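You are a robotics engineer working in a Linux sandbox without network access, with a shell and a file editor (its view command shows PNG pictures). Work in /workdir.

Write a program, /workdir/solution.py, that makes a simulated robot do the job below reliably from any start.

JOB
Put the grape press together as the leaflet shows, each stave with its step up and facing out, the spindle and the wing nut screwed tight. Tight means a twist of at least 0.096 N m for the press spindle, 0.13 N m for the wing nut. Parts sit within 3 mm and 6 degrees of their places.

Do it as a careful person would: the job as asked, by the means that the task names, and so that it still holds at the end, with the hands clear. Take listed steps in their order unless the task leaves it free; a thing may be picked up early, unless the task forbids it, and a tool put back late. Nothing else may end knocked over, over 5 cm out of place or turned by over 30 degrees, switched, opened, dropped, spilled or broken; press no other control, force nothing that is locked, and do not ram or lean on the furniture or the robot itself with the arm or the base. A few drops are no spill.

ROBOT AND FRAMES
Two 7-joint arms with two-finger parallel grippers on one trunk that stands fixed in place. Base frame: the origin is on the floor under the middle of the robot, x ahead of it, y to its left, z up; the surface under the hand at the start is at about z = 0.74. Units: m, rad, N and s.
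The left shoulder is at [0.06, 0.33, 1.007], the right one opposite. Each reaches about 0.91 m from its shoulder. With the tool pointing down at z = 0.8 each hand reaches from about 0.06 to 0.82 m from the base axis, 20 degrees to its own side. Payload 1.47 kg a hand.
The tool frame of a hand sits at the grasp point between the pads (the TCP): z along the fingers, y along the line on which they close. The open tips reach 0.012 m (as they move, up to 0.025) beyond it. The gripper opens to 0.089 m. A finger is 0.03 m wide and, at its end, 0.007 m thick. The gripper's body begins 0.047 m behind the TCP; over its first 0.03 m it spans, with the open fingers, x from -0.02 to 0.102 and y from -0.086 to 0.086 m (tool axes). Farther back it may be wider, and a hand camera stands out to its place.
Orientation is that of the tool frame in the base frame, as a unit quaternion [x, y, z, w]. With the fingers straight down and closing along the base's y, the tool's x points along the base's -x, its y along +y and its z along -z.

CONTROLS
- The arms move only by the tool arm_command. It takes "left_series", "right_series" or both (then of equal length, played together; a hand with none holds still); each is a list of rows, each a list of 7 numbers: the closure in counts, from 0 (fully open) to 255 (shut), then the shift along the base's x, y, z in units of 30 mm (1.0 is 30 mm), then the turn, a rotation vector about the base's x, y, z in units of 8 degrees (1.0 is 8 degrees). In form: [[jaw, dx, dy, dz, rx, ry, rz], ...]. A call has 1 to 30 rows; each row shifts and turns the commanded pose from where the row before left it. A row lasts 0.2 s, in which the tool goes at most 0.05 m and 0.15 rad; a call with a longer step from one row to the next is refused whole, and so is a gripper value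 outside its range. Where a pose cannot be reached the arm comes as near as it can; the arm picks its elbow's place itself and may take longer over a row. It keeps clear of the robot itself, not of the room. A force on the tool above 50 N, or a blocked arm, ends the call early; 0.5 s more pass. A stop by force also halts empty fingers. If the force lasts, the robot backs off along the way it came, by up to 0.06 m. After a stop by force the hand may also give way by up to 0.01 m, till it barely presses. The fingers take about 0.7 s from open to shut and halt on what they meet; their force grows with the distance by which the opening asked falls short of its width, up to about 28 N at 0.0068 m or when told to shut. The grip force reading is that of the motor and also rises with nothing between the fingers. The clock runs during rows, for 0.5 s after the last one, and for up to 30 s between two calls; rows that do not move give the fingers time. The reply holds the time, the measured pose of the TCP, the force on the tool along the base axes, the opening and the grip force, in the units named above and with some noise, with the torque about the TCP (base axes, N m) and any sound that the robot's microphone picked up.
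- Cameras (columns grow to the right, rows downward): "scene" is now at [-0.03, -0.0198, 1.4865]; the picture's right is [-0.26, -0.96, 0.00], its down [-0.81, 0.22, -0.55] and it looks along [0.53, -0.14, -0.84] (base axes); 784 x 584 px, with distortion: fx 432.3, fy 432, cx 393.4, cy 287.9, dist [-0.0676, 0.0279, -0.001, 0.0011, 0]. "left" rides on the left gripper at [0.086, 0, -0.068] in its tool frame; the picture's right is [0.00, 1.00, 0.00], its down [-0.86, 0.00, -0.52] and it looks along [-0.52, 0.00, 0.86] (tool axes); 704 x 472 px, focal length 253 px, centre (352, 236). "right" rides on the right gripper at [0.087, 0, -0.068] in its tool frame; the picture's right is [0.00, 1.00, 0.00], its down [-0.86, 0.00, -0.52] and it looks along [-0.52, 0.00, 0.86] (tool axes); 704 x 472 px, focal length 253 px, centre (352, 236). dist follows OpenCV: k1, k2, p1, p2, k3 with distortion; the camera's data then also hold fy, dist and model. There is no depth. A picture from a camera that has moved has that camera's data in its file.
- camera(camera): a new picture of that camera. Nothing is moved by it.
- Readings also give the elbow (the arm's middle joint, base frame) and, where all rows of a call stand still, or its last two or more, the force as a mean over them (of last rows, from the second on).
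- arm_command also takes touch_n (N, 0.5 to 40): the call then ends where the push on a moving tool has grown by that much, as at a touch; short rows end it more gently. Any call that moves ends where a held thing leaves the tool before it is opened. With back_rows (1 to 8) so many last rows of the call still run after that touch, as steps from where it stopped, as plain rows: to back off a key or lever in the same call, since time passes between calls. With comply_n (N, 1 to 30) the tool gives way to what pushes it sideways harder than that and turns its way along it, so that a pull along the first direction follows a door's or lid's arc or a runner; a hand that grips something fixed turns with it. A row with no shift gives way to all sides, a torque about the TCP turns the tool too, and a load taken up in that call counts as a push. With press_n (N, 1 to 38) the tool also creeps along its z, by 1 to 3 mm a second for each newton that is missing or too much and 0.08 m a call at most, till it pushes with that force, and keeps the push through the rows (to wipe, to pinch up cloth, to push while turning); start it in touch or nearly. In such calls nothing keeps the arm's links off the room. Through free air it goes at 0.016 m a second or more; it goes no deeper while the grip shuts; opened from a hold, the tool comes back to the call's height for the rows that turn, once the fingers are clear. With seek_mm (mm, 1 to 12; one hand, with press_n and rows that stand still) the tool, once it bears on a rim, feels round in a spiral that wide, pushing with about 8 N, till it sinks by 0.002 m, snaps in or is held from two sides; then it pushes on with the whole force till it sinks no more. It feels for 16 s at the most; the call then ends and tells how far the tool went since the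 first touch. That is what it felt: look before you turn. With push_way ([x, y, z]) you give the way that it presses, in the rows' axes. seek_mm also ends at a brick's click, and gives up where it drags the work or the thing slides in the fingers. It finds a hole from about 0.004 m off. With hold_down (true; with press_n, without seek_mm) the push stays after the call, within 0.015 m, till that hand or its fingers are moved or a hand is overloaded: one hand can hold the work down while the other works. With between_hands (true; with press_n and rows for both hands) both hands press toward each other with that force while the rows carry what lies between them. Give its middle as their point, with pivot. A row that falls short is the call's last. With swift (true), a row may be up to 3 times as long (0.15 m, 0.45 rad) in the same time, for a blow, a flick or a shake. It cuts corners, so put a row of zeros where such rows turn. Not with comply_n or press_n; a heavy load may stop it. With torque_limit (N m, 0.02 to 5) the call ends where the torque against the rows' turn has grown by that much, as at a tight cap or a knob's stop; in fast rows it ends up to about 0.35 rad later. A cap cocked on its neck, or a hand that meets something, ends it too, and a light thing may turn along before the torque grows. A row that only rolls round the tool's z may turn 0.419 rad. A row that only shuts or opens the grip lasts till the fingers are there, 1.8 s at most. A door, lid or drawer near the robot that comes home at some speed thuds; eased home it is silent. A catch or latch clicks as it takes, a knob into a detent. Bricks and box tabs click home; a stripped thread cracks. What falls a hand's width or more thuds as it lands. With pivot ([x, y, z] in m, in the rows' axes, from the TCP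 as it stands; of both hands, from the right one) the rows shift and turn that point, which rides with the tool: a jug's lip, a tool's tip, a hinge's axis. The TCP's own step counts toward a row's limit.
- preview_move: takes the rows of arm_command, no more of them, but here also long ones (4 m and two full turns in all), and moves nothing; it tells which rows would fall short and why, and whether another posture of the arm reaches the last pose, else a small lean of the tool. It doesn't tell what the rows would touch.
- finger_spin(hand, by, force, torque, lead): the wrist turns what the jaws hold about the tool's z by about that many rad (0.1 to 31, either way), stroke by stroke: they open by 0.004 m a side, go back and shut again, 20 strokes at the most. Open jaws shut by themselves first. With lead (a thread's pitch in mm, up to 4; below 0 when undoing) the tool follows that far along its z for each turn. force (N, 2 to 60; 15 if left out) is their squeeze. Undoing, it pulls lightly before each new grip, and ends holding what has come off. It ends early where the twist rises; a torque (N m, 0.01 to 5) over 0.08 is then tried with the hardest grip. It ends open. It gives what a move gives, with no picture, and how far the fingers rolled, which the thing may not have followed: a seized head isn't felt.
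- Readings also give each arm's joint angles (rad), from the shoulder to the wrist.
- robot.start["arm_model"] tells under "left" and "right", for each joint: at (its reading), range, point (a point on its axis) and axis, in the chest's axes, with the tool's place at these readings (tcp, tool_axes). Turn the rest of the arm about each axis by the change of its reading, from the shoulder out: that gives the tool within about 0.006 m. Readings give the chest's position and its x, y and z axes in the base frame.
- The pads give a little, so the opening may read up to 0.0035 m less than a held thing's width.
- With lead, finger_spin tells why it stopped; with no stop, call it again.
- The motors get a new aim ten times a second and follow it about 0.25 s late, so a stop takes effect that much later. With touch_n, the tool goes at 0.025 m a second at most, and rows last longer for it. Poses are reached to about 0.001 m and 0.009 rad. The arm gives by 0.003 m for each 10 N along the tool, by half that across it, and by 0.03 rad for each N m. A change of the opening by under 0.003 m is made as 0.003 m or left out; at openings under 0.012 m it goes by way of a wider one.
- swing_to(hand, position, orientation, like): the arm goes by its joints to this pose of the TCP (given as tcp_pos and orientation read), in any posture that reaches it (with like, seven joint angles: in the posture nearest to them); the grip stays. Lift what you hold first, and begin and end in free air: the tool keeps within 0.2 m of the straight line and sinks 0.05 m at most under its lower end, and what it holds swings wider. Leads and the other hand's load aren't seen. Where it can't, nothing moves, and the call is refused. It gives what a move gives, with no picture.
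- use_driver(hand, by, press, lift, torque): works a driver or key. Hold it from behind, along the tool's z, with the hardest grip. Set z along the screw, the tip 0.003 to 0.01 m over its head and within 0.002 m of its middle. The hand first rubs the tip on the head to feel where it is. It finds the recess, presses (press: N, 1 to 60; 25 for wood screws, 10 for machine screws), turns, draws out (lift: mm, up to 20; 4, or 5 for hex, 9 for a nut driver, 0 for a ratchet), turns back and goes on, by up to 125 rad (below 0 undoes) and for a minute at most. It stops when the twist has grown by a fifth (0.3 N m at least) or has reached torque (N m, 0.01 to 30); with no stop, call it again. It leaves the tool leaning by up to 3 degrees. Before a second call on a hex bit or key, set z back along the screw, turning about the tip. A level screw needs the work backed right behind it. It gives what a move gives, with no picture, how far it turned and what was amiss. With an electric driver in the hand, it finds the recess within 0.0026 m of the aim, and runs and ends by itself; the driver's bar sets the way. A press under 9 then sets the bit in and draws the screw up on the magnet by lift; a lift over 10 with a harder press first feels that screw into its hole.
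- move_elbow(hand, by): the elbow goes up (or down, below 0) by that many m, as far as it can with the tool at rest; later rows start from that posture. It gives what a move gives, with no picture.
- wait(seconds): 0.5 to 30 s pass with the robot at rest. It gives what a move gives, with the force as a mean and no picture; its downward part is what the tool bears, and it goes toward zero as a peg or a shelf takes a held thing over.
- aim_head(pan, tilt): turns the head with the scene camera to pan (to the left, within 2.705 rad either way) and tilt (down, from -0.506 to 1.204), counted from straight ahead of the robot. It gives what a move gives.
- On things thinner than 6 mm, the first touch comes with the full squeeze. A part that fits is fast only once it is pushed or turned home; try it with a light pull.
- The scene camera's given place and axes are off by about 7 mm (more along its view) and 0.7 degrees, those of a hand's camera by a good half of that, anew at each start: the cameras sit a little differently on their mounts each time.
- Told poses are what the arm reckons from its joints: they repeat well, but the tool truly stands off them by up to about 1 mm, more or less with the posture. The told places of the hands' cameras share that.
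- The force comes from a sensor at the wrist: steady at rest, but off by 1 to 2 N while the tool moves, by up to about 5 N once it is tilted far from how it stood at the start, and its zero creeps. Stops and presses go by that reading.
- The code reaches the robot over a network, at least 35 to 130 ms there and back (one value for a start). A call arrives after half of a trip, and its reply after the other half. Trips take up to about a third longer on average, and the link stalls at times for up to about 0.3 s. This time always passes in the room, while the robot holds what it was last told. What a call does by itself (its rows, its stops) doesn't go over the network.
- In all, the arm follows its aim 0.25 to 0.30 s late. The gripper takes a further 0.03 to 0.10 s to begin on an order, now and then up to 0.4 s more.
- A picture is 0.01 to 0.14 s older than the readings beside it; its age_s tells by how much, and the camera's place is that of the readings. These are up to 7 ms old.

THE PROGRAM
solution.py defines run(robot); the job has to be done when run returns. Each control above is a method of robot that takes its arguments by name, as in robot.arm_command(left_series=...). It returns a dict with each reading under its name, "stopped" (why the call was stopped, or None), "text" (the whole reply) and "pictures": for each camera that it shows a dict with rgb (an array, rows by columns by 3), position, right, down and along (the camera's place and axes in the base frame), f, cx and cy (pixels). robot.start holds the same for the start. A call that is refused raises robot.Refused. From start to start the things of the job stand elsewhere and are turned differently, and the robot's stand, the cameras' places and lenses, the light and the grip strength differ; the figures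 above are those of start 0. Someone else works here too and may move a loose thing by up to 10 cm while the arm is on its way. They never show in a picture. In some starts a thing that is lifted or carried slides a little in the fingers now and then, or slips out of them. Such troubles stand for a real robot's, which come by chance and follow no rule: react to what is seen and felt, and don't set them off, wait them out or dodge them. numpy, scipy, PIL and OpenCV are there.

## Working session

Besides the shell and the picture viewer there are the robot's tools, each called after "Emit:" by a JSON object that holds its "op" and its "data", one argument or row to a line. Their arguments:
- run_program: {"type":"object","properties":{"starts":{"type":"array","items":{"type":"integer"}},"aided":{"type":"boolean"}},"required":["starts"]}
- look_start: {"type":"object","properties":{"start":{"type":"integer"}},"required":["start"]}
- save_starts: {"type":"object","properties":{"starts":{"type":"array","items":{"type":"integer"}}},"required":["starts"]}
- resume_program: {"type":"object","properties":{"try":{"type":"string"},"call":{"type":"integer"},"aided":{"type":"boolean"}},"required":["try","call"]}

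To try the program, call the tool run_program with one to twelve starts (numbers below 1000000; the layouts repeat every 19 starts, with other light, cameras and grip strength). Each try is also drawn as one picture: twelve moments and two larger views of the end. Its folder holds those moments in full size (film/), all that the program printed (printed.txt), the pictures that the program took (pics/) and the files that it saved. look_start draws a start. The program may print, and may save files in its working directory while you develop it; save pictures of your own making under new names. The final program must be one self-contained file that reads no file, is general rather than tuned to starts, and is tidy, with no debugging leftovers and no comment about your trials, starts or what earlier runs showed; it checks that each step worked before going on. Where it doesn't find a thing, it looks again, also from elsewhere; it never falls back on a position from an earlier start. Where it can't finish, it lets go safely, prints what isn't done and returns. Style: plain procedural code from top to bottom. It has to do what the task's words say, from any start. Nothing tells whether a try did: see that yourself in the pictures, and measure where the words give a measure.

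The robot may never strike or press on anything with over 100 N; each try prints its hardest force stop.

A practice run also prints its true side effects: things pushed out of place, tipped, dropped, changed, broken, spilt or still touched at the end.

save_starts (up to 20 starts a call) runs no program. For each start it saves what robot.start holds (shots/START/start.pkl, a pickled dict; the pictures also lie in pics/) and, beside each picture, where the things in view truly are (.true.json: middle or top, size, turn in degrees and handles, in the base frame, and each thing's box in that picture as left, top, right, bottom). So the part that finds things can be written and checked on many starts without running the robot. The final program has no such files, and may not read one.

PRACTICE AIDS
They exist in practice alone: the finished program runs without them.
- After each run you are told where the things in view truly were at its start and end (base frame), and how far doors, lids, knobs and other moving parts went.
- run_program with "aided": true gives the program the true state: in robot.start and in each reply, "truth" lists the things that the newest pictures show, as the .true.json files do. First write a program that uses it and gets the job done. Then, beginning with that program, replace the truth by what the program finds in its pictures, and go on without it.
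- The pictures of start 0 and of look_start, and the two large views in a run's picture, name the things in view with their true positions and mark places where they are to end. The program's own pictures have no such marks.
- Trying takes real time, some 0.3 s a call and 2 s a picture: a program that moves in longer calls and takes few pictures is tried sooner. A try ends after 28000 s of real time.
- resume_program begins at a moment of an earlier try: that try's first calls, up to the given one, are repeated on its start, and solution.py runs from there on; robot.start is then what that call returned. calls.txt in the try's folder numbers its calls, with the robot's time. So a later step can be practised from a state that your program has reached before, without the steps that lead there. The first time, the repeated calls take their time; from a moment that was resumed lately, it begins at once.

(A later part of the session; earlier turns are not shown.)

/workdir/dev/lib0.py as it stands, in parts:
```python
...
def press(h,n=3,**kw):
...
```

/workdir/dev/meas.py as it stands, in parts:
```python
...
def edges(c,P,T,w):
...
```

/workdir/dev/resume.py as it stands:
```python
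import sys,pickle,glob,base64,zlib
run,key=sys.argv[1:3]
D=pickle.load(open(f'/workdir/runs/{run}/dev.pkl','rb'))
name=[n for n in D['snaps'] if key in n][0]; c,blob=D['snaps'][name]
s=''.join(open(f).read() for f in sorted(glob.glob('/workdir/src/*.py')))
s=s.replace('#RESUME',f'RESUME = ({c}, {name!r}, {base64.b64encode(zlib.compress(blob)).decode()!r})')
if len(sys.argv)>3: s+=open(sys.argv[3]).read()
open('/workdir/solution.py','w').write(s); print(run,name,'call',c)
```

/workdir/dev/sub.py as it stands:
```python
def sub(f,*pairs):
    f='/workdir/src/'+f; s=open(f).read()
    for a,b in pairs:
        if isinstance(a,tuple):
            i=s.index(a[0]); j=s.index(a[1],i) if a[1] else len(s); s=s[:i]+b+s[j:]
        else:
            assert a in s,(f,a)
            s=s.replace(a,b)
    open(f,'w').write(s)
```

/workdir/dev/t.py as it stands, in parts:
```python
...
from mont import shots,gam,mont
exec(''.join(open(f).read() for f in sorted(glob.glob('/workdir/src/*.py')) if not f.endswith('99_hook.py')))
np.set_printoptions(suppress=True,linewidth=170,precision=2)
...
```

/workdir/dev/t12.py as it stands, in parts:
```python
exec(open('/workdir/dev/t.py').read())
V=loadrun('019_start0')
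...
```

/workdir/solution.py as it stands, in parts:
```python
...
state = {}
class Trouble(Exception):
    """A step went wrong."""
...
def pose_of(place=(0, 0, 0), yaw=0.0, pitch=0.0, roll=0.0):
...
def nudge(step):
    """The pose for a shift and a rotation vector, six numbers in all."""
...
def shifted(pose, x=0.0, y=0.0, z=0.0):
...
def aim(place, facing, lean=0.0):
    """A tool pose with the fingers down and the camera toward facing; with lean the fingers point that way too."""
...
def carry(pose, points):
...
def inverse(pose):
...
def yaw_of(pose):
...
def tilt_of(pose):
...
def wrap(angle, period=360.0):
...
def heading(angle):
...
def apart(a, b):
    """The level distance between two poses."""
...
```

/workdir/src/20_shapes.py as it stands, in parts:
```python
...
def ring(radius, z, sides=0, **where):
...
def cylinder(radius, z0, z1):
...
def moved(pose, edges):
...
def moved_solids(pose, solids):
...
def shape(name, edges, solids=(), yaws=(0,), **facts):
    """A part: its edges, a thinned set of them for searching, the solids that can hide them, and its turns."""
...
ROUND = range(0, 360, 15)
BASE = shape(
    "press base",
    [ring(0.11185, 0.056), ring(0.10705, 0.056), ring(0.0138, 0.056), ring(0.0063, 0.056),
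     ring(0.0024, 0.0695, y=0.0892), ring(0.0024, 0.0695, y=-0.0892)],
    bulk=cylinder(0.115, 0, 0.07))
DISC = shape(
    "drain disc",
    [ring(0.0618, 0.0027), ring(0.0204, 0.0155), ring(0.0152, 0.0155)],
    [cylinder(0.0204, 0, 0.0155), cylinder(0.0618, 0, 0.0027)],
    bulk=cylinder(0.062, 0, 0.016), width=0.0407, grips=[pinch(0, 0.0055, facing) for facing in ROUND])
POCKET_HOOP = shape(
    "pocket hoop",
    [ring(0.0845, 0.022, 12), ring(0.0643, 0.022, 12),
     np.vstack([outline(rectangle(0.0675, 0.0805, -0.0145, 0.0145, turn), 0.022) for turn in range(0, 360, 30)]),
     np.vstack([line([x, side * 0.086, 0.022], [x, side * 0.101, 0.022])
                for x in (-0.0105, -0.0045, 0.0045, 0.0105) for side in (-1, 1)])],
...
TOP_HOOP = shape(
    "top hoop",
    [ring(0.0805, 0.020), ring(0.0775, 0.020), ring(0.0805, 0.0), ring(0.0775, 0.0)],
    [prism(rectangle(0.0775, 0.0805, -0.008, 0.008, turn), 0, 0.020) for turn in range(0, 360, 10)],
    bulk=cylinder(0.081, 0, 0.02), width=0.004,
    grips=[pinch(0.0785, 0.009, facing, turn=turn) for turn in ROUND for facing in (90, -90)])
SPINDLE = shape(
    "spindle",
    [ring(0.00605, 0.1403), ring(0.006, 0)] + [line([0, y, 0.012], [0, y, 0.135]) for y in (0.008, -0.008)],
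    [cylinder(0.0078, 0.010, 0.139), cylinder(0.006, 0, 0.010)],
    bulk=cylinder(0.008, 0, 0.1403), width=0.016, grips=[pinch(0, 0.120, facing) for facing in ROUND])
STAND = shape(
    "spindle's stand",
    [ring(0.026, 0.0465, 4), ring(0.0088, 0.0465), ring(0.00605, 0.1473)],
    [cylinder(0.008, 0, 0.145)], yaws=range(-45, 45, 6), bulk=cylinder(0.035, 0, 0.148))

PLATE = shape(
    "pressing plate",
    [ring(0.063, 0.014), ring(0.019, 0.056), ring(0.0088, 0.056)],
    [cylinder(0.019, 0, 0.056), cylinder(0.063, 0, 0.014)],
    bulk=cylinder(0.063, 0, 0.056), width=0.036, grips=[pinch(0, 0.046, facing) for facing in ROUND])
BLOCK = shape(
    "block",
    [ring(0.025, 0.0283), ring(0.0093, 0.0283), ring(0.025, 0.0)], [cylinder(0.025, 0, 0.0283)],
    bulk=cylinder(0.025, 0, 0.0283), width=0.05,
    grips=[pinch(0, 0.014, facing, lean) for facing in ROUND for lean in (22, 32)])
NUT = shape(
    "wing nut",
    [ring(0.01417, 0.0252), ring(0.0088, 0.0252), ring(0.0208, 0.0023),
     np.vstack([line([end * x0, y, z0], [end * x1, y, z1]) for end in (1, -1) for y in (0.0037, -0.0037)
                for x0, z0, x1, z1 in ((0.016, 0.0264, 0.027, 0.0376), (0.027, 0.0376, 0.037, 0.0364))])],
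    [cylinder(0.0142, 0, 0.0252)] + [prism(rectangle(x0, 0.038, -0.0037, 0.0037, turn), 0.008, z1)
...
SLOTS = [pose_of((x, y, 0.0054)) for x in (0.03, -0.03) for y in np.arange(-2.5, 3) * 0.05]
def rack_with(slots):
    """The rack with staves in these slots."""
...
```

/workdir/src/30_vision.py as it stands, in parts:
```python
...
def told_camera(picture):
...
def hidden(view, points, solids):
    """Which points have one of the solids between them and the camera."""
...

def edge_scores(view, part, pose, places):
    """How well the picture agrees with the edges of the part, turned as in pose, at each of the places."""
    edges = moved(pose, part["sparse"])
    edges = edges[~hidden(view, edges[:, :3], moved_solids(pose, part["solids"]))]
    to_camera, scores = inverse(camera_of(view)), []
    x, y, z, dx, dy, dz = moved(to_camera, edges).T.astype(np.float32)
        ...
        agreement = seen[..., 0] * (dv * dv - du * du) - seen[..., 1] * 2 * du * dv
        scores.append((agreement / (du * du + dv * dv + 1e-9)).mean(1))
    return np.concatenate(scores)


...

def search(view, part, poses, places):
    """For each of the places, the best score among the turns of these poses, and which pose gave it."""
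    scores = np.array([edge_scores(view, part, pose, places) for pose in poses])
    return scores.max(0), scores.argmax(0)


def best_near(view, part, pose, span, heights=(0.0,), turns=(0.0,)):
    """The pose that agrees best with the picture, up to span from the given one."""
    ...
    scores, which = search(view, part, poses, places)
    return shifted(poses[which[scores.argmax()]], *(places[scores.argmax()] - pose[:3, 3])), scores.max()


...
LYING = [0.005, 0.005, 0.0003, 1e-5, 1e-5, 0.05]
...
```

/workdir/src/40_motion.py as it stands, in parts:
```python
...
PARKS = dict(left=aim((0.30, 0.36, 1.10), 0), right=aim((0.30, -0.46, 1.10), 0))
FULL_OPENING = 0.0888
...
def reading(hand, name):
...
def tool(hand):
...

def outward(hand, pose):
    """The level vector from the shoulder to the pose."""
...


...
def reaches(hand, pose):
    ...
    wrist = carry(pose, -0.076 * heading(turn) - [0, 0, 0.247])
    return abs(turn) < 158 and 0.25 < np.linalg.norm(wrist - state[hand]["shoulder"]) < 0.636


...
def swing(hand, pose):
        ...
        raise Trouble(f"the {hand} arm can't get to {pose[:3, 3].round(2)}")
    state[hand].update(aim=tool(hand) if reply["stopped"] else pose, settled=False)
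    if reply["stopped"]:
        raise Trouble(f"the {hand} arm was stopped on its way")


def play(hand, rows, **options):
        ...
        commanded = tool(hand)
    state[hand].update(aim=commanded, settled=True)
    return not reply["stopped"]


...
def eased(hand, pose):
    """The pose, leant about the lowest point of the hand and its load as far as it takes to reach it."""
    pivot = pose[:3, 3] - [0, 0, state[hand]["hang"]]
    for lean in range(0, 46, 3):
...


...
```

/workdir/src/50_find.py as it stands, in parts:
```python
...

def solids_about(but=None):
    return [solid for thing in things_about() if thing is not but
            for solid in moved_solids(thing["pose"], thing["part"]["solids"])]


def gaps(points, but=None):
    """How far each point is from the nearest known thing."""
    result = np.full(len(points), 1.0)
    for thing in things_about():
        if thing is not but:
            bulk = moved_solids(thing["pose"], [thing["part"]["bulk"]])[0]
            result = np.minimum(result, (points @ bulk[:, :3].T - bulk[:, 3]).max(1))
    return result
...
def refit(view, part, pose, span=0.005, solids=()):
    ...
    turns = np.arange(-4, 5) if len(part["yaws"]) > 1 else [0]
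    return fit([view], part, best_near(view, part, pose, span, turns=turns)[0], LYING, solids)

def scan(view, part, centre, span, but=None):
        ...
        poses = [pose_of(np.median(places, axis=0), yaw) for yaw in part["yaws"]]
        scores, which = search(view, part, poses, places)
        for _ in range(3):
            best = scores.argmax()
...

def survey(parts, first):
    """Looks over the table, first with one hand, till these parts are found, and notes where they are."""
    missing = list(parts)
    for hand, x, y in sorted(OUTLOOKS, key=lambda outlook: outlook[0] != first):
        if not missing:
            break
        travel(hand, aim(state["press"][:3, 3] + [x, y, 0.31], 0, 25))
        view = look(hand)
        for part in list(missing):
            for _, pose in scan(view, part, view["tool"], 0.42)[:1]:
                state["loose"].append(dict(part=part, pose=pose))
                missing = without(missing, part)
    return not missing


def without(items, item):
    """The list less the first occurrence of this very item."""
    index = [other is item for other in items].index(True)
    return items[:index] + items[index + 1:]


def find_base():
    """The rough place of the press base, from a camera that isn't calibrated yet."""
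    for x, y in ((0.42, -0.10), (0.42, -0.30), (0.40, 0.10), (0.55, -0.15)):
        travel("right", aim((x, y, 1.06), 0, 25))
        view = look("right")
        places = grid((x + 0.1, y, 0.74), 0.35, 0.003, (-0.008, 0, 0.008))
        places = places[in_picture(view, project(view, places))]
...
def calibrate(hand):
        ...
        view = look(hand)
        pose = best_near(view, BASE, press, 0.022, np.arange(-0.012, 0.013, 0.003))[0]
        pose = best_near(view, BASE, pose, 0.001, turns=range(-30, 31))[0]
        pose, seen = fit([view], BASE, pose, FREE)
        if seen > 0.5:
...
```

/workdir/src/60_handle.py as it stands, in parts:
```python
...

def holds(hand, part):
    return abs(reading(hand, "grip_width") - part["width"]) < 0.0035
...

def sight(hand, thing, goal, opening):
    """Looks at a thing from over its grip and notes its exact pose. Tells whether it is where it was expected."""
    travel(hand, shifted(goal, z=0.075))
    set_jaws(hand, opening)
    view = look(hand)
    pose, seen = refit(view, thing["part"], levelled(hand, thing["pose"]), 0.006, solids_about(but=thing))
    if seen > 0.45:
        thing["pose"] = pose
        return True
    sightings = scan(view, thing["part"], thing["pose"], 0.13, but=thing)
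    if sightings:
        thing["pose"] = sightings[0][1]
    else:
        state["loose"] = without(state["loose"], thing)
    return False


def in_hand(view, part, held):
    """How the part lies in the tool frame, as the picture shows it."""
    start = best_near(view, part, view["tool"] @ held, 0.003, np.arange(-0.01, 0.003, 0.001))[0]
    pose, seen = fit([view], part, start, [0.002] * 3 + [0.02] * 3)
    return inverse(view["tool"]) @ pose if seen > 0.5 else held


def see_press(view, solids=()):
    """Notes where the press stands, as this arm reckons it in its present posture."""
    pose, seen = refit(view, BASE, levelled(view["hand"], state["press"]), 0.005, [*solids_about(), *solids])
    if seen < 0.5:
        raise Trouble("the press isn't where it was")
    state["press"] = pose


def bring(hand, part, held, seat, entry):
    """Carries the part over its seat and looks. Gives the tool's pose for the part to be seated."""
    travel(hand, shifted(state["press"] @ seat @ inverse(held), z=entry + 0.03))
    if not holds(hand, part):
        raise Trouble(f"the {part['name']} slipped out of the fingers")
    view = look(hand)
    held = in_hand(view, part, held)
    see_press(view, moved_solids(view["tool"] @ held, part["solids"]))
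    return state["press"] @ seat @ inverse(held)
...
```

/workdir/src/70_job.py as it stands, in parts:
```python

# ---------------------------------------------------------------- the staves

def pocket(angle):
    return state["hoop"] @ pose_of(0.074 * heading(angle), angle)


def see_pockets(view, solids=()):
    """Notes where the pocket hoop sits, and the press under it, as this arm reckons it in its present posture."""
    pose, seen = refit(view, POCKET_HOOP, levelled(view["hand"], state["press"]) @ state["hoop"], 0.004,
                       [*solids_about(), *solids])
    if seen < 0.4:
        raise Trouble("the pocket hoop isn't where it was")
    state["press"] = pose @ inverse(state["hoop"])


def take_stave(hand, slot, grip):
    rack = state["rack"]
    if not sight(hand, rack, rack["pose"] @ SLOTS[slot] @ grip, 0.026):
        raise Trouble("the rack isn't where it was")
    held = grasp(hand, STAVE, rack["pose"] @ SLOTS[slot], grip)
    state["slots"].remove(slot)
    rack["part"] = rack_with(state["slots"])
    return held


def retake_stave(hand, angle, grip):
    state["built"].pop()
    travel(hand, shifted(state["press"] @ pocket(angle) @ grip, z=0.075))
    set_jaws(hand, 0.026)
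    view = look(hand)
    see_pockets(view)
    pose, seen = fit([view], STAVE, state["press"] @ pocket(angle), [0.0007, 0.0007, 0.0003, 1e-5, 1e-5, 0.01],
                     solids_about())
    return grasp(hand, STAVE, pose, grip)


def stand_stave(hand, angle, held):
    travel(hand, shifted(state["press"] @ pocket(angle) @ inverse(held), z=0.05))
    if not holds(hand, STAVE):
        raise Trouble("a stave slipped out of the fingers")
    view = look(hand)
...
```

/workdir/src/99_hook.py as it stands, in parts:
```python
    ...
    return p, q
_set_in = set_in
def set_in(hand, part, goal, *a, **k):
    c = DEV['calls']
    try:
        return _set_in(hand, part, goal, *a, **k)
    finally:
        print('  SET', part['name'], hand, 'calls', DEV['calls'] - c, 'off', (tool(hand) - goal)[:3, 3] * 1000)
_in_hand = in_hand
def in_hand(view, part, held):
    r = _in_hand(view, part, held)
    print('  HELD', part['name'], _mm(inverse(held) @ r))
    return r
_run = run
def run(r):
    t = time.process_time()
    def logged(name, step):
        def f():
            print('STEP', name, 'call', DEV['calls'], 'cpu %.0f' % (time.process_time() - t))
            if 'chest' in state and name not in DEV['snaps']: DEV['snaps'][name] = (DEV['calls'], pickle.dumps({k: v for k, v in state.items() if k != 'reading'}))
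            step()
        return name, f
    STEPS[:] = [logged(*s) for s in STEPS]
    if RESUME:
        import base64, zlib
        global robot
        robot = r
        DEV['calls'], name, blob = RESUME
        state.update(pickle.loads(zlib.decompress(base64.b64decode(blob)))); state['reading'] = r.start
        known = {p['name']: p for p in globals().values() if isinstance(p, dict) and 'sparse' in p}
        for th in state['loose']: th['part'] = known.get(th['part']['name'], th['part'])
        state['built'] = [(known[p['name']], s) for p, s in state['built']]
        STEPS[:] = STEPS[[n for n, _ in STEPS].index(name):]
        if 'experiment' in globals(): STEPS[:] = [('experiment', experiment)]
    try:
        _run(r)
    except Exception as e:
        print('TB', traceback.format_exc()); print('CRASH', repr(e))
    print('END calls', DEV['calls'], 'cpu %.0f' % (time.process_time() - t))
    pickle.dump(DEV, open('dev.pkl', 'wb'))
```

```bash
cd /workdir && cp -r src old/src_019 && cat > /tmp/ed.py <<'EOF'
import sys; sys.path.insert(0,'/workdir/dev')
from sub import sub
sub('20_shapes.py',
 ('''    [cylinder(0.008, 0, 0.145)], yaws=range(-45, 45, 6), bulk=cylinder(0.035, 0, 0.148))
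''','''    [cylinder(0.008, 0, 0.145)], yaws=range(-45, 45, 6), bulk=cylinder(0.035, 0, 0.148))

EMPTY_STAND = shape("empty stand", [ring(0.026, 0.0465, 4)], bulk=cylinder(0.035, 0, 0.047))
'''))
sub('30_vision.py',
 ('def edge_scores(view, part, pose, places):','def edge_scores(view, part, pose, places, solids=()):'),
 ('edges = edges[~hidden(view, edges[:, :3], moved_solids(pose, part["solids"]))]\n',
  'edges = edges[~hidden(view, edges[:, :3], [*moved_solids(pose, part["solids"]), *solids])]\n'),
 ('(agreement / (du * du + dv * dv + 1e-9)).mean(1))','(agreement / (du * du + dv * dv + 1e-9)).sum(1) / max(10, len(edges)))'),
 ('def search(view, part, poses, places):','def search(view, part, poses, places, solids=()):'),
 ('edge_scores(view, part, pose, places) for pose','edge_scores(view, part, pose, places, solids) for pose'),
 ('heights=(0.0,), turns=(0.0,)):','heights=(0.0,), turns=(0.0,), solids=()):'),
 ('scores, which = search(view, part, poses, places)\n    return shifted','scores, which = search(view, part, poses, places, solids)\n    return shifted'),
 (' - pose[:3, 3])), scores.max()',' - pose[:3, 3]))'))
sub('40_motion.py',
 ('0.25 < np.linalg.norm(wrist','0.15 < np.linalg.norm(wrist'),
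 ('''def outward(hand, pose):''','''def hang(hand):
    """How far the hand and its load reach below the TCP."""
    load = state[hand]["load"]
    return max(0.025, 0.005 + inverse(load["held"])[2, 3]) if load else 0.025


def check_hold(hand):
    load = state[hand]["load"]
    if load and reading(hand, "grip_width") < 0.002:
        state[hand]["load"] = None
        raise Trouble(f"the {load['part']['name']} slipped out of the fingers")


def outward(hand, pose):'''),
 ('state[hand]["hang"]','hang(hand)'),
 ('''settled=False)
''','''settled=False)
    check_hold(hand)
'''),
 ('''    state[hand].update(aim=commanded, settled=True)
''','''    state[hand].update(aim=commanded, settled=True)
    check_hold(hand)
'''))
sub('50_find.py',
 (('def solids_about','def gaps'),'''def solids_about(but=None):
    return [solid for thing in things_about() if thing is not but
            for solid in moved_solids(thing["pose"], thing["part"]["solids"])]


def assembly():
    """The press as far as it is built, as one shape."""
    return shape("press", [moved(seat, part["edges"]) for part, seat in state["built"]],
                 [solid for part, seat in state["built"] for solid in moved_solids(seat, part["solids"])])


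'''),
 ('best_near(view, part, pose, span, turns=turns)[0], LYING','best_near(view, part, pose, span, turns=turns, solids=solids), LYING'),
 ('0.003))[0]\n        pose = best_near(view, BASE, pose, 0.001, turns=range(-30, 31))[0]','0.003))\n        pose = best_near(view, BASE, pose, 0.001, turns=range(-30, 31))'),
 (('def survey','def without'),'''def survey(parts, first):
    """Looks over the table, first with one hand, till these parts are seen clearly, and notes where they are."""
    things = [dict(part=part, worth=0.0) for part in parts]
    for hand, x, y in sorted(OUTLOOKS, key=lambda outlook: outlook[0] != first):
        doubtful = [thing for thing in things if thing["worth"] < 1.4]
        if doubtful:
            travel(hand, aim(state["press"][:3, 3] + [x, y, 0.31], 0, 25))
            view = look(hand)
        for thing in doubtful:
            for worth, pose in scan(view, thing["part"], view["tool"], 0.42, but=thing)[:1]:
                if not thing["worth"]:
                    state["loose"].append(thing)
                if worth > thing["worth"]:
                    thing.update(worth=worth, pose=pose)


def find(part):
    """The note on a loose thing. Where there is none, the table is searched again."""
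    if not any(thing["part"] is part for thing in state["loose"]):
        survey([part], state["last"])
    for thing in state["loose"]:
        if thing["part"] is part:
            return thing
    raise Trouble(f"the {part['name']} wasn't found")


'''),
 (('def without','def find_base'),'''def forget(thing):
    state["loose"] = [other for other in state["loose"] if other is not thing]


'''))
sub('60_handle.py',
 (('def holds(hand, part):',None),'''def sight(hand, thing, goal, opening):
    """Looks at a thing from over its grip and notes its exact pose. Gives the view, or None if it isn't there."""
    travel(hand, shifted(goal, z=0.075))
    set_jaws(hand, opening)
    view = look(hand)
    pose, seen = refit(view, thing["part"], levelled(hand, thing["pose"]), 0.006, solids_about(but=thing))
    if seen > 0.45:
        thing["pose"] = pose
        return view
    sightings = scan(view, thing["part"], thing["pose"], 0.13, but=thing)
    if sightings:
        thing["pose"] = sightings[0][1]
    else:
        forget(thing)
    return None


def grasp(hand, part, pose, grip, depth=0.0):
    """Goes down round the part at this pose, shuts the jaws and lifts it, out of a hole of that depth."""
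    goal = pose @ grip
    if not (move(hand, shifted(goal, z=0.04), step=0.015) and move(hand, shifted(goal, z=0.01), step=0.005, touch_n=4)
            and move(hand, goal, step=0.003, touch_n=4)):
        raise Trouble(f"the fingers struck something at the {part['name']}")
    error = inverse(tool(hand)) @ goal
    set_jaws(hand, 0)
    if abs(reading(hand, "grip_width") - part["width"]) > min(0.004, part["width"] / 2):
        raise Trouble(f"the {part['name']} isn't between the fingers")
    held = nudge([error[0, 3], 0, error[2, 3], 0, error[0, 2], 0]) @ inverse(grip)
    state[hand]["load"] = dict(part=part, held=held, home=state[hand]["aim"], depth=depth)
    if not rise(hand, depth + 0.02, step=0.008):
        raise Trouble(f"the {part['name']} is stuck")


def let_go(hand):
    state[hand]["load"] = None
    set_jaws(hand, min(FULL_OPENING, reading(hand, "grip_width") + 0.01))
    rise(hand, 0.025, step=0.01)


def fetch(sought, seats, part=None, at=np.eye(4), depth=0.0):
    """Finds a loose thing and picks it up, or the part that stands at a place in it. Gives the hand and the thing."""
    part = part or sought
    for _ in range(6):
        thing = find(sought)
        hand, grip = choose_grip(thing, part, thing["pose"] @ at, seats)
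        if hand is None:
            forget(thing)
            raise Trouble(f"the {part['name']} lies out of reach")
        if sight(hand, thing, thing["pose"] @ at @ grip, part["width"] + 0.02):
            grasp(hand, part, thing["pose"] @ at, grip, depth)
            return hand, thing
    raise Trouble(f"the {part['name']} wasn't seen clearly")


def see_load(view):
    """Notes how the held part lies in the tool frame, as the picture shows it."""
    load = state[view["hand"]]["load"]
    start = best_near(view, load["part"], view["tool"] @ load["held"], 0.003, np.arange(-0.01, 0.003, 0.001))
    pose, seen = fit([view], load["part"], start, [0.002] * 3 + [0.02] * 3)
    if seen > 0.5:
        load["held"] = inverse(view["tool"]) @ pose


def load_solids(view):
    load = state[view["hand"]]["load"]
    return moved_solids(view["tool"] @ load["held"], load["part"]["solids"]) if load else []


def see_press(view, solids=()):
    """Notes where the press stands, as this arm reckons it in its present posture."""
    start = levelled(view["hand"], state["press"])
    pose, seen = refit(view, assembly(), start, 0.004, [*load_solids(view), *solids])
    if seen < 0.4:
        raise Trouble("the press isn't where it was")
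    state["press"] = pose


def goal_for(hand, seat):
    """The tool's pose for the held part to be in this seat."""
    return state["press"] @ seat @ inverse(state[hand]["load"]["held"])


def bring(hand, seat, entry):
    """Carries the held part over its seat and looks."""
    travel(hand, shifted(goal_for(hand, seat), z=entry + 0.03))
    view = look(hand)
    if state[hand]["load"]["part"] is not SPINDLE:
        see_load(view)
    see_press(view)


def set_in(hand, goal, entry, play):
    """Lowers the held part to the goal. Where it stops at the entry, that high over it, tries places round about.

    Gives the place that worked.
    """
    move(hand, shifted(goal, z=entry + 0.008), step=0.003, touch_n=3)
    for radius, angle in [(0, 0)] + [(radius, angle) for radius in (1, 2) for angle in range(0, 360, 60 // radius)]:
        spot = shifted(goal, *heading(yaw_of(goal) + 90 + angle) * radius * play)
        if radius:
            rise(hand, 0.006, step=0.004)
            move(hand, shifted(spot, z=tool(hand)[2, 3] - goal[2, 3]), step=0.003)
        move(hand, shifted(spot, z=max(entry - 0.008, -0.002)), step=0.001, touch_n=4)
        if not entry or tool(hand)[2, 3] < goal[2, 3] + entry - 0.005:
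            move(hand, shifted(spot, z=-0.002), step=0.0015, touch_n=4)
            return spot
    raise Trouble(f"the {state[hand]['load']['part']['name']} doesn't go in")


def confirm(hand, part, seat):
    """Checks in a picture that the part sits in its seat, and notes it as built in."""
    move(hand, eased(hand, shifted(state[hand]["aim"], z=0.05)))
    view = look(hand)
    see_press(view, moved_solids(state["press"] @ seat, part["solids"]))
    pose, seen = refit(view, part, state["press"] @ seat, 0.002, solids_about())
    if seen < 0.4 or apart(pose, state["press"] @ seat) > 0.003:
        raise Trouble(f"the {part['name']} isn't seen in its seat")
    state["built"].append((part, inverse(state["press"]) @ pose))


def seats_at(height, turns=ROUND):
    return [pose_of((0, 0, height), turn) for turn in turns]


def put_on(part, seats, entry, play, short=0.0):
    """Puts a part into its seat. The hand can't follow it the last short way."""
    hand, thing = fetch(part, seats)
    seat = best_seat(hand, state[hand]["load"]["held"], seats)[1]
    bring(hand, seat, entry)
    set_in(hand, shifted(goal_for(hand, seat), z=short), entry - short, play)
    forget(thing)
    let_go(hand)
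    confirm(hand, part, seat)


def free_hand(hand):
    """Puts back what the hand holds, where it came from, and opens it."""
    load = state[hand]["load"]
    if load:
        travel(hand, shifted(load["home"], z=load["depth"] + 0.03))
        set_in(hand, load["home"], load["depth"], 0.0012)
    if state[hand]["jaw"] == 255:
        let_go(hand)
'''))
open('/workdir/src/70_job.py','w').write('''
# ---------------------------------------------------------------- the staves

def pocket(angle):
    """The seat of the stave at this angle from the back of the press."""
    hoop = next(seat for part, seat in state["built"] if part is POCKET_HOOP)
    return pose_of(hoop[:3, 3], wrap(yaw_of(hoop), 180) + angle) @ pose_of((0.074, 0, 0))


def filled(angle):
    return any(part is STAVE and apart(seat, pocket(angle)) < 0.01 for part, seat in state["built"])


def see_pockets(view):
    """Notes where the pocket hoop sits, and the press under it, as this arm reckons it in its present posture."""
    hoop = next(seat for part, seat in state["built"] if part is POCKET_HOOP)
    start = levelled(view["hand"], state["press"]) @ hoop
    pose, seen = refit(view, POCKET_HOOP, start, 0.004, [*solids_about(), *load_solids(view)])
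    if seen < 0.4:
        raise Trouble("the pocket hoop isn't where it was")
    state["press"] = pose @ inverse(hoop)


def stave_ways(sources, angle):
    """The hands and grips that take a stave from one of the sources to this pocket, easiest first."""
    ways = [(ease(hand, pose @ grip) + ease(hand, state["press"] @ pocket(angle) @ grip), hand, source, grip)
            for hand in HANDS for source, pose in sources for grip in (grip_pose(STAVE, g) for g in STAVE["grips"])]
    return [way[1:] for way in sorted(ways, key=lambda way: -way[0]) if way[0] > -np.inf]


def stand_stave(hand, angle):
    """Sets the held stave into a pocket. An offset that it needed is kept in mind for this hand's next stave."""
    travel(hand, shifted(goal_for(hand, pocket(angle)), z=0.05))
    see_pockets(look(hand))
    goal = goal_for(hand, pocket(angle)) @ pose_of(state[hand]["offset"])
    spot = set_in(hand, goal, 0.022, 0.0012)
    state[hand]["offset"] = state[hand]["offset"] + 0.6 * (inverse(goal) @ spot)[:3, 3]
    let_go(hand)


def empty_slot(rack, slot):
    state["slots"].remove(slot)
    rack["part"] = state["rack"] = rack_with(state["slots"])


def stave_from_rack(angle):
    """Takes a stave from the rack to this pocket. Tells whether a hand can do that."""
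    rack = find(state["rack"])
    for hand, slot, grip in stave_ways([(slot, rack["pose"] @ SLOTS[slot]) for slot in state["slots"]], angle):
        view = sight(hand, rack, rack["pose"] @ SLOTS[slot] @ grip, 0.026)
        if not view:
            raise Trouble("the rack isn't where it was")
        if refit(view, STAVE, rack["pose"] @ SLOTS[slot], 0.001, solids_about())[1] < 0.4:
            empty_slot(rack, slot)
            raise Trouble("a stave is missing from the rack")
        grasp(hand, STAVE, rack["pose"] @ SLOTS[slot], grip, 0.0204)
        stand_stave(hand, angle)
        empty_slot(rack, slot)
        confirm(hand, STAVE, pocket(angle))
        return True
    return False


def stave_from_pocket(source, angle):
    for hand, _, grip in stave_ways([(source, state["press"] @ pocket(source))], angle):
        travel(hand, shifted(state["press"] @ pocket(source) @ grip, z=0.075))
        set_jaws(hand, 0.026)
        see_pockets(look(hand))
        grasp(hand, STAVE, state["press"] @ pocket(source), grip, 0.022)
        stand_stave(hand, angle)
        state["built"] = [(part, seat) for part, seat in state["built"] if apart(seat, pocket(source)) > 0.01]
        confirm(hand, STAVE, pocket(angle))
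        return True
    return False


def fill_pocket(angle, spare):
    """Stands a stave in a pocket. Where no hand can serve it from the rack, the stave goes by way of the spare one."""
    if not (filled(angle) or stave_from_rack(angle)
            or (filled(spare) or stave_from_rack(spare)) and stave_from_pocket(spare, angle)):
        raise Trouble("no stave can be brought to its pocket")


# ---------------------------------------------------------------- the threads

PITCH = 0.002


def turn(hand, angle, **options):
    """Turns the tool clockwise about the upright, following the thread."""
    count = int(np.ceil(abs(angle) / 15))
    return play(hand, [np.array([0, 0, -PITCH * angle / 360, 0, 0, -np.radians(angle)]) / count] * count, **options)


def stroke(hand, limit):
    """Screws by half a turn, the last of it in small steps. Tells whether the twist has reached the limit."""
    end = yaw_of(state[hand]["aim"]) - 180
    turn(hand, 180, torque_limit=0.08)
    while reading(hand, "ft_torque")[2] < limit:
        rest = wrap(yaw_of(state[hand]["aim"]) - end - 90) + 90
        if rest < 0.5:
            return False
        turn(hand, min(rest, 4))
    return True


def screw_down(hand, way, tight):
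    """Screws the held part down by about that way, till the twist is tight."""
    part, limit = state[hand]["load"]["part"], reading(hand, "ft_torque")[2] + tight
    for count in range(int(2 * way / PITCH) + 8):
        if stroke(hand, limit):
            if abs(count * PITCH / 2 - way) > 0.004:
                raise Trouble(f"the {part['name']} gets tight at the wrong height")
            return
        if state[hand]["load"]:
            level = state[hand]["aim"]
            if rise(hand, 0.004, step=0.001, touch_n=4):
                raise Trouble(f"the thread of the {part['name']} didn't catch")
            move(hand, level)
            state[hand]["load"] = None
        set_jaws(hand, FULL_OPENING)
        play(hand, [[0, 0, 0, 0, 0, np.pi / 8]] * 8)
        set_jaws(hand, 0)
    raise Trouble(f"the {part['name']} doesn't get tight")


def screw_in_spindle():
    seats = seats_at(0.056)
    hand, stand = fetch(STAND, seats, SPINDLE, pose_of((0, 0, 0.007)), 0.04)
    seat = best_seat(hand, state[hand]["load"]["held"], seats, turn=120)[1]
    bring(hand, seat, 0)
    set_in(hand, goal_for(hand, seat), 0, 0)
    screw_down(hand, 0.010, 0.2)
    stand["part"] = EMPTY_STAND
    let_go(hand)
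    state["built"].append((SPINDLE, pose_of((0, 0, 0.046))))


def screw_on_nut():
    seats = seats_at(0.1795)
    hand, nut = fetch(NUT, seats)
    seat = best_seat(hand, state[hand]["load"]["held"], seats, turn=120)[1]
    bring(hand, seat, 0.0068)
    set_in(hand, goal_for(hand, seat), 0.0068, 0.002)
    screw_down(hand, 0.011, 0.3)
    forget(nut)
    let_go(hand)
    state["built"].append((NUT, pose_of((0, 0, 0.1686))))


# ---------------------------------------------------------------- the job

def get_ready():
    """Finds the base, calibrates both hand cameras on it and looks where the parts lie."""
    state.update(loose=[], built=[], press=find_base())
    if not (calibrate("right") and calibrate("left")):
        raise Trouble("the press base wasn't seen clearly")
    state["built"].append((BASE, np.eye(4)))
    survey([state["rack"], TOP_HOOP, BLOCK, BLOCK], "left")
    survey([POCKET_HOOP, PLATE, DISC, STAND, NUT], "right")


STEPS = [
    ("the search for the parts", get_ready, ()),
    ("the drain disc", put_on, (DISC, seats_at(0.04), 0.016, 0.001)),
    ("the pocket hoop", put_on, (POCKET_HOOP, seats_at(0.04, (0, 180)), 0.0295, 0.0012)),
    *[("the back staves", fill_pocket, (angle, 90)) for angle in (-90, -60, -30, 0, 30, 60, 90)],
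    *[("the front staves", fill_pocket, (angle, 120)) for angle in (-120, -150, 180, 150, 120)],
    ("the top hoop", put_on, (TOP_HOOP, seats_at(0.1262), 0.0188, 0.0015, 0.0105)),
    ("the spindle", screw_in_spindle, ()),
    ("the pressing plate", put_on, (PLATE, seats_at(0.056), 0.1303, 0.002, 0.016)),
    ("the first block", put_on, (BLOCK, seats_at(0.112), 0.0743, 0.002)),
    ("the second block", put_on, (BLOCK, seats_at(0.1403), 0.046, 0.002)),
    ("the wing nut", screw_on_nut, ()),
]


def begin():
    start = state["reading"] = robot.start
    slots = list(range(len(SLOTS)))
    state.update(loose=[], built=[], chest=pose_of(start["chest position"]), slots=slots, rack=rack_with(slots))
    for hand in HANDS:
        model = start["arm_model"][hand]
        state[hand] = dict(model=model, shoulder=carry(state["chest"], model["point"][0]), aim=tool(hand), jaw=0,
                           camera=inverse(tool(hand)) @ told_camera(start["pictures"][hand]), mount=np.zeros(6),
                           table=0.74, offset=np.zeros(3), load=None, settled=True)


def attempt(step, *arguments):
    """Runs a step. Gives what went wrong, or None."""
    try:
        step(*arguments)
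    except Trouble as trouble:
        return str(trouble)
    return None


def run(the_robot):
    global robot
    robot = the_robot
    begin()
    for number, (_, step, arguments) in enumerate(STEPS):
        for _ in range(5):
            fault = attempt(step, *arguments)
            if not fault:
                break
            for hand in HANDS:
                attempt(free_hand, hand)
        else:
            print(f"Not done, because {fault}: {', '.join(dict.fromkeys(name for name, _, _ in STEPS[number:]))}.")
            break
    for hand in HANDS:
        attempt(travel, hand, PARKS[hand])
''')
sub('99_hook.py',
 (('_set_in = set_in','_run = run'),'''_set_in = set_in
def set_in(hand, goal, *a, **k):
    c = DEV['calls']; name = state[hand]['load']['part']['name']
    try:
        return _set_in(hand, goal, *a, **k)
    finally:
        print('  SET', name, hand, 'calls', DEV['calls'] - c, 'off', (inverse(goal) @ tool(hand))[:3, 3] * 1000 * [1, 1, -1], 'learnt', state[hand]['offset'] * 1000)
_see_load = see_load
def see_load(view):
    load = state[view['hand']]['load']; held = load['held']
    _see_load(view)
    print('  HELD', load['part']['name'], (load['held'] - held)[:3, 3] * 1000, 'tilt %.1f' % tilt_of(inverse(held) @ load['held']))
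'''),
 (('_run = run',None),'''_run = run
def run(r):
    global begin
    t = time.process_time()
    def logged(i, name, step, args):
        key = '%02d %s %s' % (i, name, args[0] if step is fill_pocket else '')
        def f(*a):
            print('STEP', key, 'call', DEV['calls'], 'cpu %.0f' % (time.process_time() - t))
            DEV['snaps'][(DEV['calls'], i, key)] = pickle.dumps({k: v for k, v in state.items() if k != 'reading'})
            pickle.dump(DEV, open('dev.pkl', 'wb')) if i in (3, 15) else 0
            step(*a)
        return name, f, args
    STEPS[:] = [logged(i, *s) for i, s in enumerate(STEPS)]
    if RESUME:
        import base64, zlib
        DEV['calls'], i, blob = RESUME
        def begin():
            state.update(pickle.loads(zlib.decompress(base64.b64decode(blob)))); state['reading'] = r.start
            known = {p['name']: p for p in globals().values() if isinstance(p, dict) and 'sparse' in p}
            known['stave rack'] = state['rack'] = rack_with(state['slots'])
            for th in state['loose']: th['part'] = known.get(th['part']['name'], th['part'])
            state['built'] = [(known[p['name']], s) for p, s in state['built']]
        STEPS[:] = STEPS[i:]
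        if 'experiment' in globals(): STEPS[:] = [('experiment', experiment, ())]
    try:
        _run(r)
    except Exception as e:
        print('TB', traceback.format_exc()); print('CRASH', repr(e))
    print('END calls', DEV['calls'], 'cpu %.0f' % (time.process_time() - t))
    pickle.dump(DEV, open('dev.pkl', 'wb'))
'''))
open('/workdir/dev/resume.py','w').write('''import sys,pickle,glob,base64,zlib
run,key=sys.argv[1:3]
D=pickle.load(open(f'/workdir/runs/{run}/dev.pkl','rb'))
k=[k for k in D['snaps'] if (key.startswith('c') and key[1:].isdigit() and k[0]==int(key[1:])) or key in k[2]][0]; blob=D['snaps'][k]
s=''.join(open(f).read() for f in sorted(glob.glob('/workdir/src/*.py')))
s=s.replace('#RESUME',f'RESUME = ({k[0]}, {k[1]}, {base64.b64encode(zlib.compress(blob)).decode()!r})')
if len(sys.argv)>3: s+=open(sys.argv[3]).read()
open('/workdir/solution.py','w').write(s); print(run,k)
''')
EOF
python3 /tmp/ed.py && ./build.sh dev && python3 -m pyflakes solution.py 2>&1 | head; grep -n "best_near" src/*.py
```

```text
1191 solution.py
python3.13: No module named pyflakes
src/30_vision.py:106:def best_near(view, part, pose, span, heights=(0.0,), turns=(0.0,), solids=()):
src/50_find.py:48:    return fit([view], part, best_near(view, part, pose, span, turns=turns, solids=solids), LYING, solids)
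src/50_find.py:122:        pose = best_near(view, BASE, press, 0.022, np.arange(-0.012, 0.013, 0.003))
src/50_find.py:123:        pose = best_near(view, BASE, pose, 0.001, turns=range(-30, 31))
src/60_handle.py:102:    start = best_near(view, load["part"], view["tool"] @ load["held"], 0.003, np.arange(-0.01, 0.003, 0.001))
```

Emit:
{"op": "run_program", "data": {
  "starts": [57,66,21]
}}

```text
start 57: the program ran to its end; ended at 1458 s after 789 calls; force stops 0; side effects: none; picture: runs/020_start57/film.png
truly, at the start (base frame, m): press base middle [0.499, -0.19, 0.774], turned -90.0 degrees; drain disc middle [0.357, -0.57, 0.748], turned 14.0 degrees; pocket hoop middle [0.545, -0.44, 0.751], turned -90.0 degrees; oak stave middle [0.539, 0.227, 0.798], turned -92.0 degrees; oak stave middle [0.538, 0.177, 0.798], turned -92.0 degrees; oak stave middle [0.536, 0.127, 0.798], turned -92.0 degrees; oak stave middle [0.534, 0.077, 0.798], turned -92.0 degrees; oak stave middle [0.532, 0.027, 0.798], turned -92.0 degrees; oak stave middle [0.53, -0.023, 0.798], turned -92.0 degrees; oak stave middle [0.599, 0.225, 0.798], turned -92.0 degrees; oak stave middle [0.598, 0.175, 0.798], turned -92.0 degrees; oak stave middle [0.596, 0.125, 0.798], turned -92.0 degrees; oak stave middle [0.594, 0.075, 0.798], turned -92.0 degrees; oak stave middle [0.592, 0.025, 0.798], turned -92.0 degrees; oak stave middle [0.59, -0.025, 0.798], turned -92.0 degrees; top hoop middle [0.373, 0.066, 0.75], turned -82.0 degrees
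truly, at the end (base frame, m): press base middle [0.499, -0.19, 0.774], turned -90.0 degrees; pocket hoop middle [0.512, -0.19, 0.791], turned -90.0 degrees; oak stave middle [0.439, -0.19, 0.832], turned -90.0 degrees; oak stave middle [0.512, -0.117, 0.833], turned 180.0 degrees; oak stave middle [0.548, -0.128, 0.833], turned 150.0 degrees; oak stave middle [0.585, -0.19, 0.833], turned 90.0 degrees; oak stave middle [0.548, -0.253, 0.833], turned 30.0 degrees; oak stave middle [0.513, -0.264, 0.832], turned 0.0 degrees; oak stave middle [0.475, -0.126, 0.832], turned -150.0 degrees; oak stave middle [0.448, -0.153, 0.832], turned -120.0 degrees; oak stave middle [0.448, -0.227, 0.832], turned -60.0 degrees; oak stave middle [0.475, -0.254, 0.833], turned -30.0 degrees; oak stave middle [0.576, -0.153, 0.832], turned 120.0 degrees; oak stave middle [0.574, -0.226, 0.833], turned 60.0 degrees; top hoop middle [0.503, -0.192, 0.882], turned -129.0 degrees; pressing plate middle [0.511, -0.189, 0.824], turned -11.0 degrees
TROUBLE c509 the stave doesn't go in
TROUBLE c567 the spindle slipped out of the fingers
END calls 789 cpu 42

start 66: the program ran to its end; ended at 1237 s after 636 calls; force stops 0; side effects: none; picture: runs/020_start66/film.png
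truly, at the start (base frame, m): press base middle [0.45, -0.04, 0.774], turned -90.0 degrees; drain disc middle [0.303, -0.403, 0.748], turned -97.0 degrees; pocket hoop middle [0.486, -0.3, 0.751], turned -89.0 degrees; oak stave middle [0.618, 0.386, 0.798], turned -100.0 degrees; oak stave middle [0.608, 0.336, 0.798], turned -100.0 degrees; oak stave middle [0.599, 0.287, 0.798], turned -100.0 degrees; oak stave middle [0.59, 0.238, 0.798], turned -100.0 degrees; oak stave middle [0.581, 0.189, 0.798], turned -100.0 degrees; oak stave middle [0.572, 0.14, 0.798], turned -100.0 degrees; oak stave middle [0.677, 0.375, 0.798], turned -100.0 degrees; oak stave middle [0.667, 0.326, 0.798], turned -100.0 degrees; oak stave middle [0.658, 0.276, 0.798], turned -100.0 degrees; oak stave middle [0.649, 0.227, 0.798], turned -100.0 degrees; oak stave middle [0.64, 0.178, 0.798], turned -100.0 degrees; oak stave middle [0.631, 0.129, 0.798], turned -100.0 degrees; top hoop middle [0.437, 0.186, 0.75], turned -85.0 degrees
truly, at the end (base frame, m): press base middle [0.449, -0.04, 0.774], turned -90.0 degrees; pocket hoop middle [0.462, -0.041, 0.791], turned -90.0 degrees; oak stave middle [0.397, -0.078, 0.832], turned -60.0 degrees; oak stave middle [0.526, -0.004, 0.832], turned 120.0 degrees; oak stave middle [0.535, -0.041, 0.832], turned 90.0 degrees; oak stave middle [0.525, -0.077, 0.832], turned 60.0 degrees; oak stave middle [0.498, -0.105, 0.832], turned 30.0 degrees; oak stave middle [0.461, -0.114, 0.832], turned 0.0 degrees; oak stave middle [0.425, 0.023, 0.832], turned -150.0 degrees; oak stave middle [0.398, -0.004, 0.832], turned -120.0 degrees; oak stave middle [0.387, -0.041, 0.832], turned -90.0 degrees; oak stave middle [0.424, -0.104, 0.832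], turned -30.0 degrees; oak stave middle [0.462, 0.033, 0.832], turned 180.0 degrees; oak stave middle [0.499, 0.023, 0.832], turned 150.0 degrees; top hoop middle [0.46, -0.041, 0.877], turned -132.0 degrees; pressing plate middle [0.462, -0.04, 0.824], turned -3.0 degrees
TROUBLE c81 the drain disc isn't between the fingers
END calls 636 cpu 56

start 21: the program ran to its end; ended at 852 s after 483 calls; force stops 0; side effects: none; picture: runs/020_start21/film.png
truly, at the start (base frame, m): press base middle [0.599, -0.14, 0.774], turned -90.0 degrees; drain disc middle [0.44, -0.535, 0.748], turned 143.0 degrees; pocket hoop middle [0.635, -0.397, 0.751], turned -88.0 degrees; oak stave middle [0.654, 0.297, 0.798], turned -91.0 degrees; oak stave middle [0.653, 0.247, 0.798], turned -91.0 degrees; oak stave middle [0.652, 0.197, 0.798], turned -91.0 degrees; oak stave middle [0.651, 0.147, 0.798], turned -91.0 degrees; oak stave middle [0.649, 0.097, 0.798], turned -91.0 degrees; oak stave middle [0.648, 0.047, 0.798], turned -91.0 degrees; oak stave middle [0.714, 0.296, 0.798], turned -91.0 degrees; oak stave middle [0.713, 0.246, 0.798], turned -91.0 degrees; oak stave middle [0.712, 0.196, 0.798], turned -91.0 degrees; oak stave middle [0.71, 0.146, 0.798], turned -91.0 degrees; oak stave middle [0.709, 0.096, 0.798], turned -91.0 degrees; oak stave middle [0.708, 0.046, 0.798], turned -91.0 degrees; top hoop middle [0.5, 0.098, 0.75], turned -99.0 degrees
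truly, at the end (base frame, m): press base middle [0.599, -0.14, 0.774], turned -90.0 degrees; drain disc middle [0.612, -0.139, 0.788], turned -143.0 degrees; pocket hoop middle [0.638, -0.398, 0.751], turned -87.0 degrees; oak stave middle [0.654, 0.297, 0.798], turned -91.0 degrees; oak stave middle [0.653, 0.247, 0.798], turned -91.0 degrees; oak stave middle [0.652, 0.197, 0.798], turned -91.0 degrees; oak stave middle [0.651, 0.147, 0.798], turned -91.0 degrees; oak stave middle [0.649, 0.097, 0.798], turned -91.0 degrees; oak stave middle [0.648, 0.047, 0.798], turned -91.0 degrees; oak stave middle [0.714, 0.296, 0.798], turned -91.0 degrees; oak stave middle [0.713, 0.246, 0.798], turned -91.0 degrees; oak stave middle [0.712, 0.196, 0.798], turned -91.0 degrees; oak stave middle [0.71, 0.146, 0.798], turned -91.0 degrees; oak stave middle [0.709, 0.096, 0.798], turned -91.0 degrees; oak stave middle [0.708, 0.046, 0.798], turned -91.0 degrees; top hoop middle [0.5, 0.098, 0.75], turned -99.0 degrees
TROUBLE c160 the pocket hoop doesn't go in
TROUBLE c238 the pocket hoop doesn't go in
TROUBLE c316 the pocket hoop doesn't go in
TROUBLE c394 the pocket hoop doesn't go in
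TROUBLE c472 the pocket hoop doesn't go in
Not done, because the pocket hoop doesn't go in: the pocket hoop, the back staves, the front staves, the top hoop, the spindle, the pressing plate, the first block, the second block, the wing nut.
END calls 483 cpu 27
```

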